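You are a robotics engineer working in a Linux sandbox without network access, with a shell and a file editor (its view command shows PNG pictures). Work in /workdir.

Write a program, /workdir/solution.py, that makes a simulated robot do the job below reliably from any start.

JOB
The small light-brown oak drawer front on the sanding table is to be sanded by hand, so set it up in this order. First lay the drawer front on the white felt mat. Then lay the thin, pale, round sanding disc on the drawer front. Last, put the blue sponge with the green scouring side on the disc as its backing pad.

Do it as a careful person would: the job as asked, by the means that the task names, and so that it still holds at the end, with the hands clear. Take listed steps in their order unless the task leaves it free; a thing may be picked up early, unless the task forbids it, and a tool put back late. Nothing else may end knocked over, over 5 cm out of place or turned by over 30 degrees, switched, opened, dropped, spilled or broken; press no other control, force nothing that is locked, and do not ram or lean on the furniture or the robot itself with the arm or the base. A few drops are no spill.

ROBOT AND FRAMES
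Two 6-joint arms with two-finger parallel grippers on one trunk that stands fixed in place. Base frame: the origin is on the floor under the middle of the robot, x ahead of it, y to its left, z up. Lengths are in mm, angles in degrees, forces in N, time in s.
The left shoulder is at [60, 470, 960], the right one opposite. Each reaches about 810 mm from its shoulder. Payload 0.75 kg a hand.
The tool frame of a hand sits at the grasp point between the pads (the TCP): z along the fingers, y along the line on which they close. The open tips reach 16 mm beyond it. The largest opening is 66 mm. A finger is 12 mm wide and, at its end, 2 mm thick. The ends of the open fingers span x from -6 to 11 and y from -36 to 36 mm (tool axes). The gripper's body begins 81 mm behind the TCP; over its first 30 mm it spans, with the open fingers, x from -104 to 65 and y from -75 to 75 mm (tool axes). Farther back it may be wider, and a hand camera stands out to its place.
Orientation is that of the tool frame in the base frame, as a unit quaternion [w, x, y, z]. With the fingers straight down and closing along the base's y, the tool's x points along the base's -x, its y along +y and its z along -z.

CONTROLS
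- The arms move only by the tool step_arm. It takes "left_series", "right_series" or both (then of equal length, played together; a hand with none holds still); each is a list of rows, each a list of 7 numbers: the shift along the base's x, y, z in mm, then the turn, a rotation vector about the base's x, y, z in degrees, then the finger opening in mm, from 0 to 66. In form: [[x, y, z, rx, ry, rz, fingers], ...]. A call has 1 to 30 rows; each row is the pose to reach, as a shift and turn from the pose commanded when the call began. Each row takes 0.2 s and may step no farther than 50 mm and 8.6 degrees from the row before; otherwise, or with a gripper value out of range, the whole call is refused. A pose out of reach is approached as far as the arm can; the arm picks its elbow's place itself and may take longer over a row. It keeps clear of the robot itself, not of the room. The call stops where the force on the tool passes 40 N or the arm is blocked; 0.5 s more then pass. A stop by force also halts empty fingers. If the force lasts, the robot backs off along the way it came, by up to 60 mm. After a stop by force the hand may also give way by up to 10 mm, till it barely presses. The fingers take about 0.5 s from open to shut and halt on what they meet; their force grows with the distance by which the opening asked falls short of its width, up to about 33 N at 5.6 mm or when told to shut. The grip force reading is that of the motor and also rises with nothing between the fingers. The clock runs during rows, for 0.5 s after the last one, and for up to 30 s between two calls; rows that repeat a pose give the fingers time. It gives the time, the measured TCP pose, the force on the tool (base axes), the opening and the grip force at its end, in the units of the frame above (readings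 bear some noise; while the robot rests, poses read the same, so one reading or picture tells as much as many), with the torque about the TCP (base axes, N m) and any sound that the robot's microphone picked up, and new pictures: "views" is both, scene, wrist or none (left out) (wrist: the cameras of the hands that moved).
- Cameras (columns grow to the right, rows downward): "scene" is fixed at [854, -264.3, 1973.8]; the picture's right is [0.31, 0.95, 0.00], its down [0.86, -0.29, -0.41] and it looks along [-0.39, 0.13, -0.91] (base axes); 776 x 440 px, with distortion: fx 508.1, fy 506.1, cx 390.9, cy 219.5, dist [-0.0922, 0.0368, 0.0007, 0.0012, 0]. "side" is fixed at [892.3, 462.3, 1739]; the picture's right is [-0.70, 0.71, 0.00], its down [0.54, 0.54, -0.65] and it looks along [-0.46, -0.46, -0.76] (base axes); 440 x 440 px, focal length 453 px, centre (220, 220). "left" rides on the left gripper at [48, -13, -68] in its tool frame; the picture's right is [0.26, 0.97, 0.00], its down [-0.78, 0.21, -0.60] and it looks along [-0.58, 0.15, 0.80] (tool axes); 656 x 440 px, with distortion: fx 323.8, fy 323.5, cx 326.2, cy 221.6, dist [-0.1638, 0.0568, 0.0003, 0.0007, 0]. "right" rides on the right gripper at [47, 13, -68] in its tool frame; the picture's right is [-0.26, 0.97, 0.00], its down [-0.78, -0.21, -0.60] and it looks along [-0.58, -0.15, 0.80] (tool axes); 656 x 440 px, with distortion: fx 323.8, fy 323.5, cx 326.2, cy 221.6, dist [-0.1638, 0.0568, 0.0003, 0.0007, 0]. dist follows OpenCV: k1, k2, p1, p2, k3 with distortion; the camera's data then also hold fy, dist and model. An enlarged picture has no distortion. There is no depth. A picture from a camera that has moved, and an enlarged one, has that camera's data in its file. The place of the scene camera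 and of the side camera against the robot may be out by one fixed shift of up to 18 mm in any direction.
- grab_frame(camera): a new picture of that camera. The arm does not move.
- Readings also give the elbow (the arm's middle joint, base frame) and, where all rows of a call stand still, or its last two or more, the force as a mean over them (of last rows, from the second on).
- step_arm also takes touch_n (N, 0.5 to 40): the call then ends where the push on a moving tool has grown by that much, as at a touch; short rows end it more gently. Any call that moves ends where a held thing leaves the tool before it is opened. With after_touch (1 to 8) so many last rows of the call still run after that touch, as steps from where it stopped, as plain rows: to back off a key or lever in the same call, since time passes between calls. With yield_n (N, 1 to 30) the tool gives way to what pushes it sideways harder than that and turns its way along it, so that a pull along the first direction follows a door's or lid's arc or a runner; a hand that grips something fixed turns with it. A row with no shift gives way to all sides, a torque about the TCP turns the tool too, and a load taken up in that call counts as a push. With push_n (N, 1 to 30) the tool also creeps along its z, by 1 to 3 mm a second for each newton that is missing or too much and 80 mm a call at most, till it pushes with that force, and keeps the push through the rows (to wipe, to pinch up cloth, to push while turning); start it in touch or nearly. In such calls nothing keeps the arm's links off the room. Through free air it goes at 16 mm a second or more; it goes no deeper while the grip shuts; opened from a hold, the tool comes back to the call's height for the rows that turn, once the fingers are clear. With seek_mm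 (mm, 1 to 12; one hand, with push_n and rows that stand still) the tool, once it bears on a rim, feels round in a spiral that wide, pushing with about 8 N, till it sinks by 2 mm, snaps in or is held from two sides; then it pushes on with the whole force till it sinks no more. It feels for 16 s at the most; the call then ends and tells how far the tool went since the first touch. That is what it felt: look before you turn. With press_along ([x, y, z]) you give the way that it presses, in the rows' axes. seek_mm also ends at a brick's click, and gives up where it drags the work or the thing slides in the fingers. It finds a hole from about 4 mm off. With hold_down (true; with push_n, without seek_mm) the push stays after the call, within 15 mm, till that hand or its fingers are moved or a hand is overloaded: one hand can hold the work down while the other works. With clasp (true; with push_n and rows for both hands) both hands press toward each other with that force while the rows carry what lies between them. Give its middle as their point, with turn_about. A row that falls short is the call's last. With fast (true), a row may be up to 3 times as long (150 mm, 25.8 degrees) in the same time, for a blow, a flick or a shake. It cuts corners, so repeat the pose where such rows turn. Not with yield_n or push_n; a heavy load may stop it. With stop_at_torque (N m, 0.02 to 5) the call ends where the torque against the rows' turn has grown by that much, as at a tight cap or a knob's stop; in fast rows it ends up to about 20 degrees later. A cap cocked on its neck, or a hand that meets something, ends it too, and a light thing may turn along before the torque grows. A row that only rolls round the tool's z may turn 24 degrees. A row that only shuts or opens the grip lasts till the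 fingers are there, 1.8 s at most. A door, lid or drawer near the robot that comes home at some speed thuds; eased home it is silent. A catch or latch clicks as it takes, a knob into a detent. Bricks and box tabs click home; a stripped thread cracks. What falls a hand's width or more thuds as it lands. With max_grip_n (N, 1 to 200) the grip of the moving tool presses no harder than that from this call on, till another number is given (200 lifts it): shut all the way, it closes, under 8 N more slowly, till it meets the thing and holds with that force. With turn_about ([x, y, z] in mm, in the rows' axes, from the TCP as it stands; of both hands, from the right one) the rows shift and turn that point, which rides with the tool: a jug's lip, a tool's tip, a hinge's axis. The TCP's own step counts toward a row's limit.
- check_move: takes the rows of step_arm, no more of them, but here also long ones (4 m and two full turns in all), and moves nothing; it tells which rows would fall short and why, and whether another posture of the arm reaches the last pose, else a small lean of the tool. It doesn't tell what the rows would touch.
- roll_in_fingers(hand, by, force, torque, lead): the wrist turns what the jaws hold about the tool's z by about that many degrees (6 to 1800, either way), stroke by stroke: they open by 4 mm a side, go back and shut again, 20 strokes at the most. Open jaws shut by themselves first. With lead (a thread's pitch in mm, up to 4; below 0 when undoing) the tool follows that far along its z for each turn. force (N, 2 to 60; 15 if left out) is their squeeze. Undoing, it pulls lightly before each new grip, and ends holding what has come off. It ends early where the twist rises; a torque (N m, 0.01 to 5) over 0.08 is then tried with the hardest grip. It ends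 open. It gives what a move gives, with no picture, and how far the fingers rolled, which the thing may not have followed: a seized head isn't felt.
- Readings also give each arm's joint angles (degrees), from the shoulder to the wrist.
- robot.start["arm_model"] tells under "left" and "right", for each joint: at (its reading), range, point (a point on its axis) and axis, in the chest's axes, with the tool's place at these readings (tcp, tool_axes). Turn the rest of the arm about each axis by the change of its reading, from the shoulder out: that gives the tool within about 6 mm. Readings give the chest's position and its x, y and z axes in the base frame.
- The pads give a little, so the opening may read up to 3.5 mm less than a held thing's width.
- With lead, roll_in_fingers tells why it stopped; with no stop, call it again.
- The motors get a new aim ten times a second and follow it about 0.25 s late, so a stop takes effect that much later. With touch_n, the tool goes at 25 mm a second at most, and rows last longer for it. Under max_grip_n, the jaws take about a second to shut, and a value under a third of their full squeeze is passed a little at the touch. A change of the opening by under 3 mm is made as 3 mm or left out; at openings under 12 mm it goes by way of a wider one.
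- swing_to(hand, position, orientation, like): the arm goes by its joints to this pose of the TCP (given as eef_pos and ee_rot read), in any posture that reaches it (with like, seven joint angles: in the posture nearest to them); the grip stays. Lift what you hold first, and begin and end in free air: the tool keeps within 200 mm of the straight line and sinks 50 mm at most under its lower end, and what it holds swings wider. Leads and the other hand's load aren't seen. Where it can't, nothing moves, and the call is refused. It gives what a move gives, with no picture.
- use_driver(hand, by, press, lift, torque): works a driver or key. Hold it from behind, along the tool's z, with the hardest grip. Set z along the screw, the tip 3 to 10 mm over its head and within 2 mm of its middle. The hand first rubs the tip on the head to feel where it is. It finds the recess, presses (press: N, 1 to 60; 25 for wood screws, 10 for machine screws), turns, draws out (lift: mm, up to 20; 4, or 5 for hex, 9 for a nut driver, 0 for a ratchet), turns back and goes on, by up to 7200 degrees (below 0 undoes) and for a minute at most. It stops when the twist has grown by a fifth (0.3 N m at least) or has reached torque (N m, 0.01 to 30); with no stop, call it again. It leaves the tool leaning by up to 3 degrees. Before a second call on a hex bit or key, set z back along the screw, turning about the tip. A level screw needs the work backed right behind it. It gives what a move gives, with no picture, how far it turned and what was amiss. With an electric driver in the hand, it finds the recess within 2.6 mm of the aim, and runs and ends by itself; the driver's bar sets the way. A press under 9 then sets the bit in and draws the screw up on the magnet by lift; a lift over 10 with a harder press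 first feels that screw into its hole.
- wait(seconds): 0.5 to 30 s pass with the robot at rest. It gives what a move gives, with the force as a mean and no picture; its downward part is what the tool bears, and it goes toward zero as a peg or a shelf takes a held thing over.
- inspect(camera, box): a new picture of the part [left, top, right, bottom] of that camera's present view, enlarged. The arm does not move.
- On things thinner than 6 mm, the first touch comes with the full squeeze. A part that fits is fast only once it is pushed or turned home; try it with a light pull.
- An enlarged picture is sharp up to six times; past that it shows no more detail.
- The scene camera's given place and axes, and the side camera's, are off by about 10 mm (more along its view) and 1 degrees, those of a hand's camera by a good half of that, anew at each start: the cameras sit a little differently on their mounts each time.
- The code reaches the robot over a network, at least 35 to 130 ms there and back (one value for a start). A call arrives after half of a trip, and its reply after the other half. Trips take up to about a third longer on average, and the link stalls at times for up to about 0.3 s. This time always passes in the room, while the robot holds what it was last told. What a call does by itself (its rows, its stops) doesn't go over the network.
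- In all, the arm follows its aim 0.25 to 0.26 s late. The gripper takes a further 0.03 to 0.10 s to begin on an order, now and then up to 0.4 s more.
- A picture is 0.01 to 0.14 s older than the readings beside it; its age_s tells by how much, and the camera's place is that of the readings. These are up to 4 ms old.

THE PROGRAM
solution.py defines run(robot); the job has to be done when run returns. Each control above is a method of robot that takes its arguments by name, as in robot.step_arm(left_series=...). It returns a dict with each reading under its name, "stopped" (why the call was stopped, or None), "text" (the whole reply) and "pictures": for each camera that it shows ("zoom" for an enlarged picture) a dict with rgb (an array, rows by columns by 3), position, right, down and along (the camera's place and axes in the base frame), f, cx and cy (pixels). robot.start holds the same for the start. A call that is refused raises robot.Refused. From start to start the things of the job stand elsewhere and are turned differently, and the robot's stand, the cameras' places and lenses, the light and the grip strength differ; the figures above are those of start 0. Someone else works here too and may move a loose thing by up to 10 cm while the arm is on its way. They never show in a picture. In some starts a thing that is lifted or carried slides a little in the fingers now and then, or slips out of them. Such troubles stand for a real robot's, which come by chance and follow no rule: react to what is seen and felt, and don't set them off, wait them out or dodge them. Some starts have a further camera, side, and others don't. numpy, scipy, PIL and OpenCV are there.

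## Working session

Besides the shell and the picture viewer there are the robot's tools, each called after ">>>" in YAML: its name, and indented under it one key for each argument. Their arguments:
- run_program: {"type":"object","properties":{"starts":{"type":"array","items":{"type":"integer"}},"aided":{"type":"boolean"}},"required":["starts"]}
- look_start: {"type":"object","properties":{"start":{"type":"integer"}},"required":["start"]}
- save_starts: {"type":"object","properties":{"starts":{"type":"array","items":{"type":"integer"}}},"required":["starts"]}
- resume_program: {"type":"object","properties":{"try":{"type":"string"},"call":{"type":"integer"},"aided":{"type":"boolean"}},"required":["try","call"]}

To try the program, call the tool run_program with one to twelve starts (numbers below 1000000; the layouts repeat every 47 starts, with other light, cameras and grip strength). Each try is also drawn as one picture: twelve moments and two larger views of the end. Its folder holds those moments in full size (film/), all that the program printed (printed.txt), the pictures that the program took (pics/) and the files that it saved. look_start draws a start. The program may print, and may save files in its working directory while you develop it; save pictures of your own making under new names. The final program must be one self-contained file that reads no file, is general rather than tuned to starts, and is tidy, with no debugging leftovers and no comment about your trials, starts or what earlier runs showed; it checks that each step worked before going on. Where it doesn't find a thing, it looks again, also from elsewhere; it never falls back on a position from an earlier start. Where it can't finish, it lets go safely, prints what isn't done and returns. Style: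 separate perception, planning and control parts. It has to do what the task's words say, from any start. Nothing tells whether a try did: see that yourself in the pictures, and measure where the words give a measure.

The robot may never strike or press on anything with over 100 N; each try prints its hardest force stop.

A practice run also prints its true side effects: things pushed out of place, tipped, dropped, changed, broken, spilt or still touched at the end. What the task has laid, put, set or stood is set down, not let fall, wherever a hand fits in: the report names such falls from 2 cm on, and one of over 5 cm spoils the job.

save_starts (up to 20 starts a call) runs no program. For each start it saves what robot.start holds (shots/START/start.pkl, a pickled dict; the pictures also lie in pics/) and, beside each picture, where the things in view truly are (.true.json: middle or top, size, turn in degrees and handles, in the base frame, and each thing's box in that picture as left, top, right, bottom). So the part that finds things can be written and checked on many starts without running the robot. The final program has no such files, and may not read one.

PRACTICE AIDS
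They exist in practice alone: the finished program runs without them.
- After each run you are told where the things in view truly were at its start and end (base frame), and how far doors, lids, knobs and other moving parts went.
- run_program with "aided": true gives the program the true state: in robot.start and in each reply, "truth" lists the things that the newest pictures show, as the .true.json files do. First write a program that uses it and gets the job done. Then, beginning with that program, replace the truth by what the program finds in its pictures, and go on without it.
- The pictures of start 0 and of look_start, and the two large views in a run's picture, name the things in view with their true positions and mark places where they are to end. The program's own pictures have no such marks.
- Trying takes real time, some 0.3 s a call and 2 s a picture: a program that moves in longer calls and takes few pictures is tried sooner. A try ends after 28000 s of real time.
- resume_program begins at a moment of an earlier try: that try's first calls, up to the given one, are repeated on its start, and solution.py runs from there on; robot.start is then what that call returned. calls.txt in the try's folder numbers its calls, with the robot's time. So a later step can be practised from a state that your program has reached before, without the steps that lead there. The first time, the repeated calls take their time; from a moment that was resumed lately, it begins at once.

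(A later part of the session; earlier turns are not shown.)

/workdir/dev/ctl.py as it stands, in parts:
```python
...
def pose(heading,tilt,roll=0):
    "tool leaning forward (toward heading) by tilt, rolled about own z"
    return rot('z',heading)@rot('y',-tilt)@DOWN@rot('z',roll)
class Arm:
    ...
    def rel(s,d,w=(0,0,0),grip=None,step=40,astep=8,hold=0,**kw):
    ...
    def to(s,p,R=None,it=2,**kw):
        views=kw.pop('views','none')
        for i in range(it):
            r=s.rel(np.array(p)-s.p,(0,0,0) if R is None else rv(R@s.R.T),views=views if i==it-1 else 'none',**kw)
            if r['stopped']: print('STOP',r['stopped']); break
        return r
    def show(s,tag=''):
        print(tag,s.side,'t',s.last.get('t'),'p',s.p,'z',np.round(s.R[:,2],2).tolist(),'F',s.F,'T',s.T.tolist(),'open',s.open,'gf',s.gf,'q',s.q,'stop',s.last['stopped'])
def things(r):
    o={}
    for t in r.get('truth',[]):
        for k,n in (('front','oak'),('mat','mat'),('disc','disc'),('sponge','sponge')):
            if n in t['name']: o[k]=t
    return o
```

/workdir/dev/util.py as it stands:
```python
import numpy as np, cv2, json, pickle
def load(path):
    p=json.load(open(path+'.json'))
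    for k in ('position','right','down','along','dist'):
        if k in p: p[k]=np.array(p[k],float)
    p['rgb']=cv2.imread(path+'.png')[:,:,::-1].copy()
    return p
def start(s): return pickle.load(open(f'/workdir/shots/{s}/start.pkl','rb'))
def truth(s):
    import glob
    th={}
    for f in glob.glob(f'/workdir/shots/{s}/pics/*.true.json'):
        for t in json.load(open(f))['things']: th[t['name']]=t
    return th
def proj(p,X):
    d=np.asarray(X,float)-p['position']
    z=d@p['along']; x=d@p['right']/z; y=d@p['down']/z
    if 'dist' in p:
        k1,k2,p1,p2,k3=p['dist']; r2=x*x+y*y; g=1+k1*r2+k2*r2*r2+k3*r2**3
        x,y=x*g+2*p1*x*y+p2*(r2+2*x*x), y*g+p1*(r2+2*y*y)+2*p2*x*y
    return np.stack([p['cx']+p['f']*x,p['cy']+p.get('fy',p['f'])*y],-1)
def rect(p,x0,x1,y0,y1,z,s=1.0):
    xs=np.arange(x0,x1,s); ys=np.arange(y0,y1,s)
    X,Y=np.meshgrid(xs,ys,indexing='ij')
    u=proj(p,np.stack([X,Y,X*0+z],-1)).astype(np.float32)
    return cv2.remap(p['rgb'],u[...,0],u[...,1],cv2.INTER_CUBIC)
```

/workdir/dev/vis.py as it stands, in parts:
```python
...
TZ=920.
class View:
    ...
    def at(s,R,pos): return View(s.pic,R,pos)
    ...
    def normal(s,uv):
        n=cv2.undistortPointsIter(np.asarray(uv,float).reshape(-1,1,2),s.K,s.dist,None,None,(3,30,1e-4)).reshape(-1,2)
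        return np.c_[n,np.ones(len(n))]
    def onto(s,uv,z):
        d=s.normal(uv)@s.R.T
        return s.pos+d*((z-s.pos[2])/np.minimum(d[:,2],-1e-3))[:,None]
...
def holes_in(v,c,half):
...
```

View /workdir/dev/t.png

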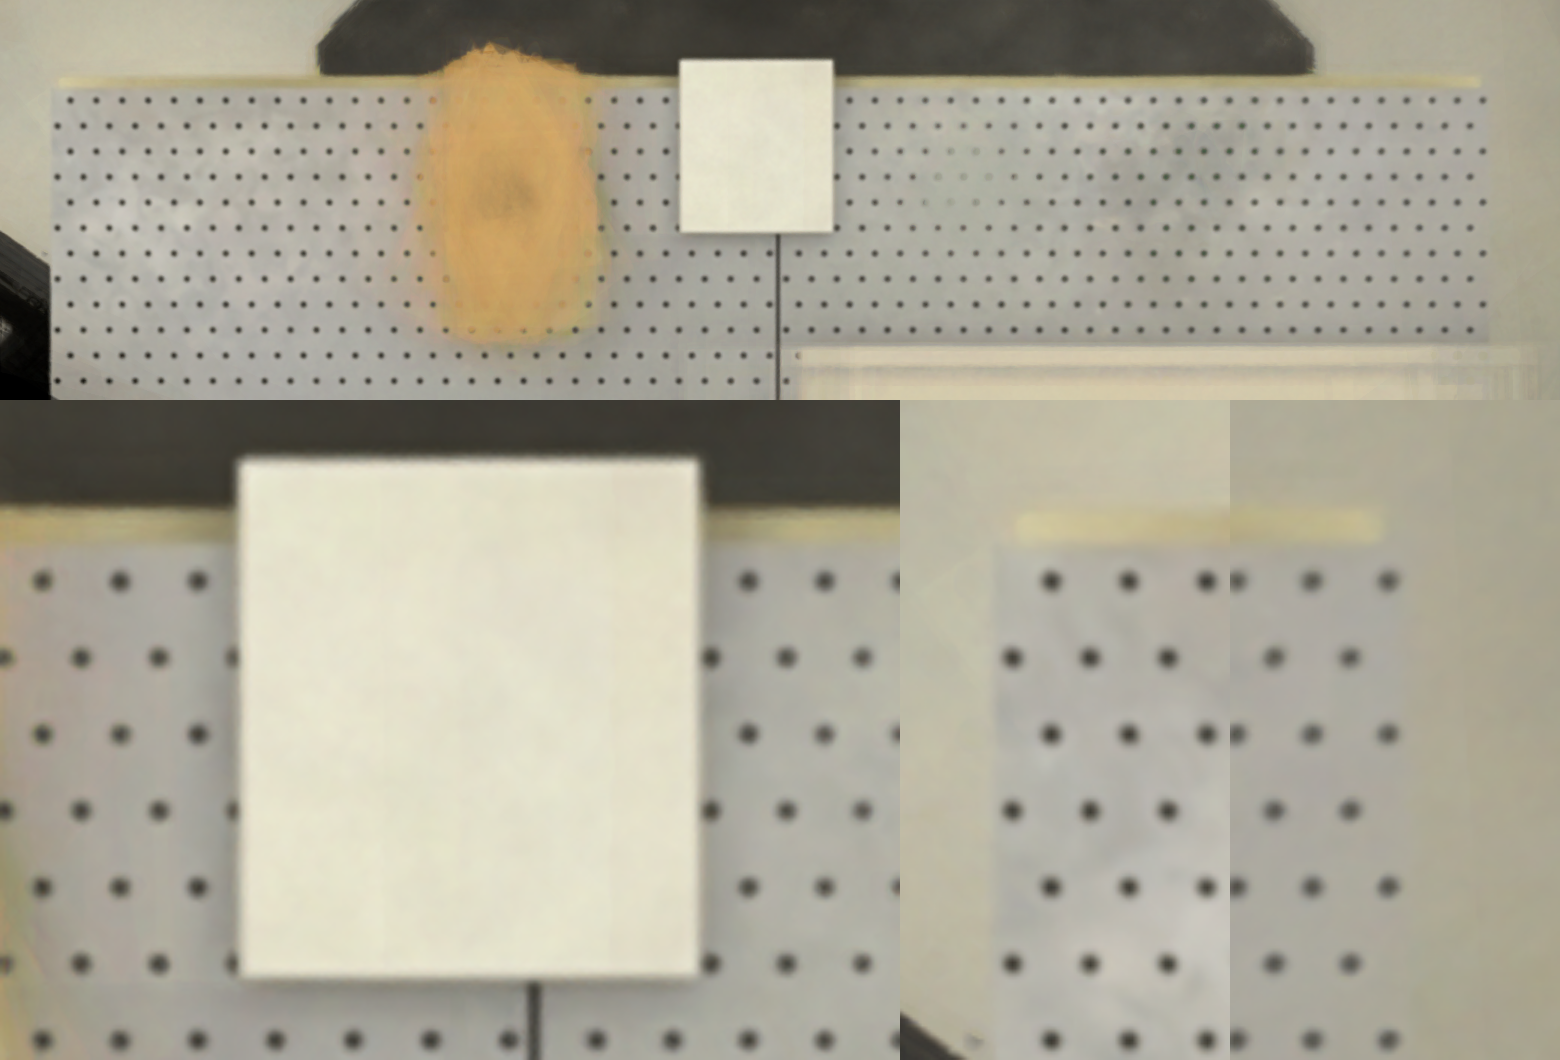

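```bash
cd /workdir/dev; cat >> vis.py <<'E'
def table_holes():
    H=[]
    for i in range(28):
        for j in range(28):
            x=12.75+25.5*i
            H.append([x,-8.6-25.89*(j+.5*(i%2))]); H.append([x,21.2+25.32*(j-.5*(i%2))])
    return np.array(H)
HOLES=table_holes(); TREE=cKDTree(HOLES)
def moved(v,w): return v.at(Rot.from_rotvec(w[3:]/1000).as_matrix()@v.R,v.pos+w[:3])
def fit_pose(v,n,X,w0,prior=(30.,100.),scale=0.5):
    "n normalised rays, X model points; gauss-newton with cauchy weights"
    w=w0.copy(); P=np.r_[[1/prior[0]]*3,[1/prior[1]]*3]*0.3; f=v.K[0,0]
    for it in range(6):
        R=Rot.from_rotvec(w[3:]/1000).as_matrix()@v.R
        d=X-v.pos-w[:3]; c=d@R
        r=f*(c[:,:2]/c[:,2:]-n[:,:2])
        A=np.zeros((len(X),2,3)); A[:,0,0]=A[:,1,1]=f/c[:,2]; A[:,:,2]=-f*c[:,:2]/c[:,2:]**2
        G=A@R.T
        J=np.concatenate([-G,np.cross(G,d[:,None,:])/1000],2)
        wt=1/np.sqrt(1+(r**2).sum(1)/(scale*(4 if it<2 else 1))**2)
        Jw=(J*wt[:,None,None]).reshape(-1,6); rw=(r*wt[:,None]).ravel()
        H=Jw.T@Jw+np.diag(P**2)
        w=w-np.linalg.solve(H,Jw.T@rw+P**2*w)
    return w,np.linalg.norm(r,axis=1),np.linalg.inv(H)
def localize(v,org,reach=260):
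    org=np.asarray(org,float)
    c=v.pos[:2]+v.R[:2,2]*min(120,(v.pos[2]-TZ)/max(-v.R[2,2],0.2)/1.)
    uv=holes_in(v,c,(reach,reach))
    if len(uv)<6: return None,len(uv)
    n=v.normal(uv)
    P0=v.onto(uv,TZ)[:,:2]
    rng=np.linalg.norm(np.c_[P0,P0[:,0]*0+TZ]-v.pos,axis=1)
    cnt=np.array([len(x) for x in cKDTree(P0).query_ball_point(P0,45)])
    best=None
    seeds=np.argsort(-np.minimum(cnt,8)+rng/60)[:12:4]
    for k in seeds:
        dist=np.linalg.norm(P0-P0[k],axis=1)
        w=np.zeros(6); w[:2]=HOLES[TREE.query(P0[k]-org)[1]]+org-P0[k]
        for r,tol in ((32,7),(58,6),(90,5),(140,4),(220,3),(500,2.5),(500,2)):
            P=moved(v,w).onto(uv,TZ)[:,:2]-org
            e,idx=TREE.query(P); ok=(dist<r)&(e<tol)
            if ok.sum()<2: continue
            X=np.c_[HOLES[idx[ok]]+org,np.full(ok.sum(),TZ)]
            w,res,cov=fit_pose(v,n[ok],X,w)
        sc=(res<1.2).sum() if ok.sum()>=2 else 0
        if best is None or sc>best[0]: best=(sc,w,ok,X)
        if sc>0.8*len(uv): break
    sc,w,ok,X=best
    if sc<6: return None,sc
    # nearest lattice shift
    sh=np.array([[25.5*i,12.8*j] for i in range(-3,4) for j in range(-6,7) if (i+j)%2==0])
    d=sh[np.argmin(np.linalg.norm(w[:2]+sh,axis=1))]
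    w[:2]+=d
    for tol in (4,2):
        P=moved(v,w).onto(uv,TZ)[:,:2]-org
        e,idx=TREE.query(P); ok=e<tol
        if ok.sum()<6: return None,0
        w,res,cov=fit_pose(v,n[ok],np.c_[HOLES[idx[ok]]+org,np.full(ok.sum(),TZ)],w)
    o=moved(v,w); o.w=w; o.info=(int((res<1.2).sum()),len(uv),round(float(np.median(res)),2),np.round(np.sqrt(np.diag(cov))[:3]*0.3,2).tolist())
    return o,o.info
E
cat > a.py <<'E'
from util import *; from vis import *; from ctl import *
import time
log=pickle.load(open('../runs/004_start3/log.pkl','rb'))
org=(460-61.5,-15+22)
for side,rows,kw,r in log:
    if r.get('pictures'):
        v=View(r['pictures'][side]); t=time.time(); o,info=localize(v,org)
        P=np.array(r[side+'_eef_pos'])
        dR=o.R@v.R.T
        print(side,P,'cam',o.w[:3],'rot',rv(dR),'tcp',o.pos+dR@(P-v.pos)-P,info,round(time.time()-t,2))
E
python3 a.py
```

```text
left [ 472.2  329.6 1080.7] cam [-8.9 -1.2  1.9] rot [ 2.2 -0.4  2.1] tcp [-8.9  3.1  2.9] (96, 111, 0.1, [0.15, 0.1, 0.08]) 0.04
left [468.9 329.7 999.7] cam [-8.4 -1.1  1.7] rot [ 2.2 -0.4  1.6] tcp [-8.3  2.7  2.7] (72, 78, 0.11, [0.07, 0.09, 0.07]) 0.03
left [469.3 330.9 959. ] cam [-8.4 -1.7  1.5] rot [ 2.1 -0.4  1.4] tcp [-8.3  2.   2.4] (43, 50, 0.13, [0.06, 0.08, 0.06]) 0.03
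left [561.2 198.5 994.6] cam [-8.9  1.2 -1. ] rot [ 1.1 -0.5  1.8] tcp [-7.9  4.3 -0.6] (36, 45, 0.15, [0.12, 0.09, 0.13]) 0.04
left [ 499.7   98.9 1020.3] cam [-8.3  3.5 -0. ] rot [ 0.7 -0.7  2. ] tcp [-6.6  6.2  0.3] (86, 92, 0.1, [0.08, 0.08, 0.09]) 0.03
right [ 471.3 -398.6 1079.9] cam [ 2.7 -6.6  7.5] rot [ 3.3  5.3 -1.5] tcp [-4.1 -3.5  2.8] (112, 112, 0.07, [0.14, 0.15, 0.12]) 0.03
right [ 469.5 -400.9  994.2] cam [ 3.4 -4.8  7. ] rot [ 3.4  5.3 -2.4] tcp [-3.6 -2.4  2.4] (84, 85, 0.09, [0.06, 0.08, 0.07]) 0.03
right [ 552.3 -319.8  999.9] cam [ 2.4 -7.   6.1] rot [ 3.   5.6 -2. ] tcp [-4.1 -5.7  0.1] (67, 67, 0.1, [0.08, 0.09, 0.11]) 0.03
right [ 521.4 -118.2 1016.7] cam [  2.5 -10.2   4.2] rot [ 0.9  6.3 -1.7] tcp [ -1.8 -11.4  -2.7] (48, 48, 0.1, [0.1, 0.1, 0.16]) 0.03
left [468.7 331.3 999.5] cam [-8.4 -1.3  1.9] rot [ 2.2 -0.5  1.6] tcp [-8.3  2.6  2.9] (56, 62, 0.13, [0.09, 0.09, 0.06]) 0.03
left [468.7 331.6 999.6] cam [-8.3 -1.4  1.8] rot [ 2.2 -0.4  1.6] tcp [-8.2  2.5  2.8] (54, 58, 0.14, [0.11, 0.09, 0.07]) 0.03
left [468.7 332.1 999.9] cam [-8.3 -1.7  1.4] rot [ 2.2 -0.4  1.6] tcp [-8.2  2.3  2.4] (62, 65, 0.11, [0.08, 0.07, 0.06]) 0.03
```

```bash
cd /workdir; cat > solution.py <<'E'
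import sys; sys.path.insert(0,'/workdir/dev')
from ctl import *
def run(robot):
    log=[]
    th=things(robot.start); m=th['mat']['centre']; org=(m[0]-61.5,m[1]+22)
    L=Arm(robot,'left',log); R=Arm(robot,'right',log)
    ys=np.arange(250,org[1]+660,10); 
    obs=[th['sponge']['centre'],th['disc']['centre']]
    cand=[(min(np.hypot(x-o[0],y-o[1]) for o in obs),x,y) for y in ys for x in org[0]+np.array([60,100,140,170])]
    _,x,y=max(cand)
    for A,p in ((L,[x,y]),(R,[org[0]+120,org[1]-560])):
        Rt=pose(0,0)
        A.to([*p,1090],Rt,it=1); A.to([*p,1030],Rt,it=1)
        for g in (36,12,66):
            A.rel([0,0,0],grip=g,hold=2,views='wrist')
        A.to([*p,955],Rt,it=2)
        for k in range(9):
            A.rel([0,0,-5],views='wrist' if k in (6,8) else 'none'); A.show()
        A.rel([0,0,100],views='none')
    pickle.dump((org,log),open('log.pkl','wb'))
E
```

```text
(no output)
```

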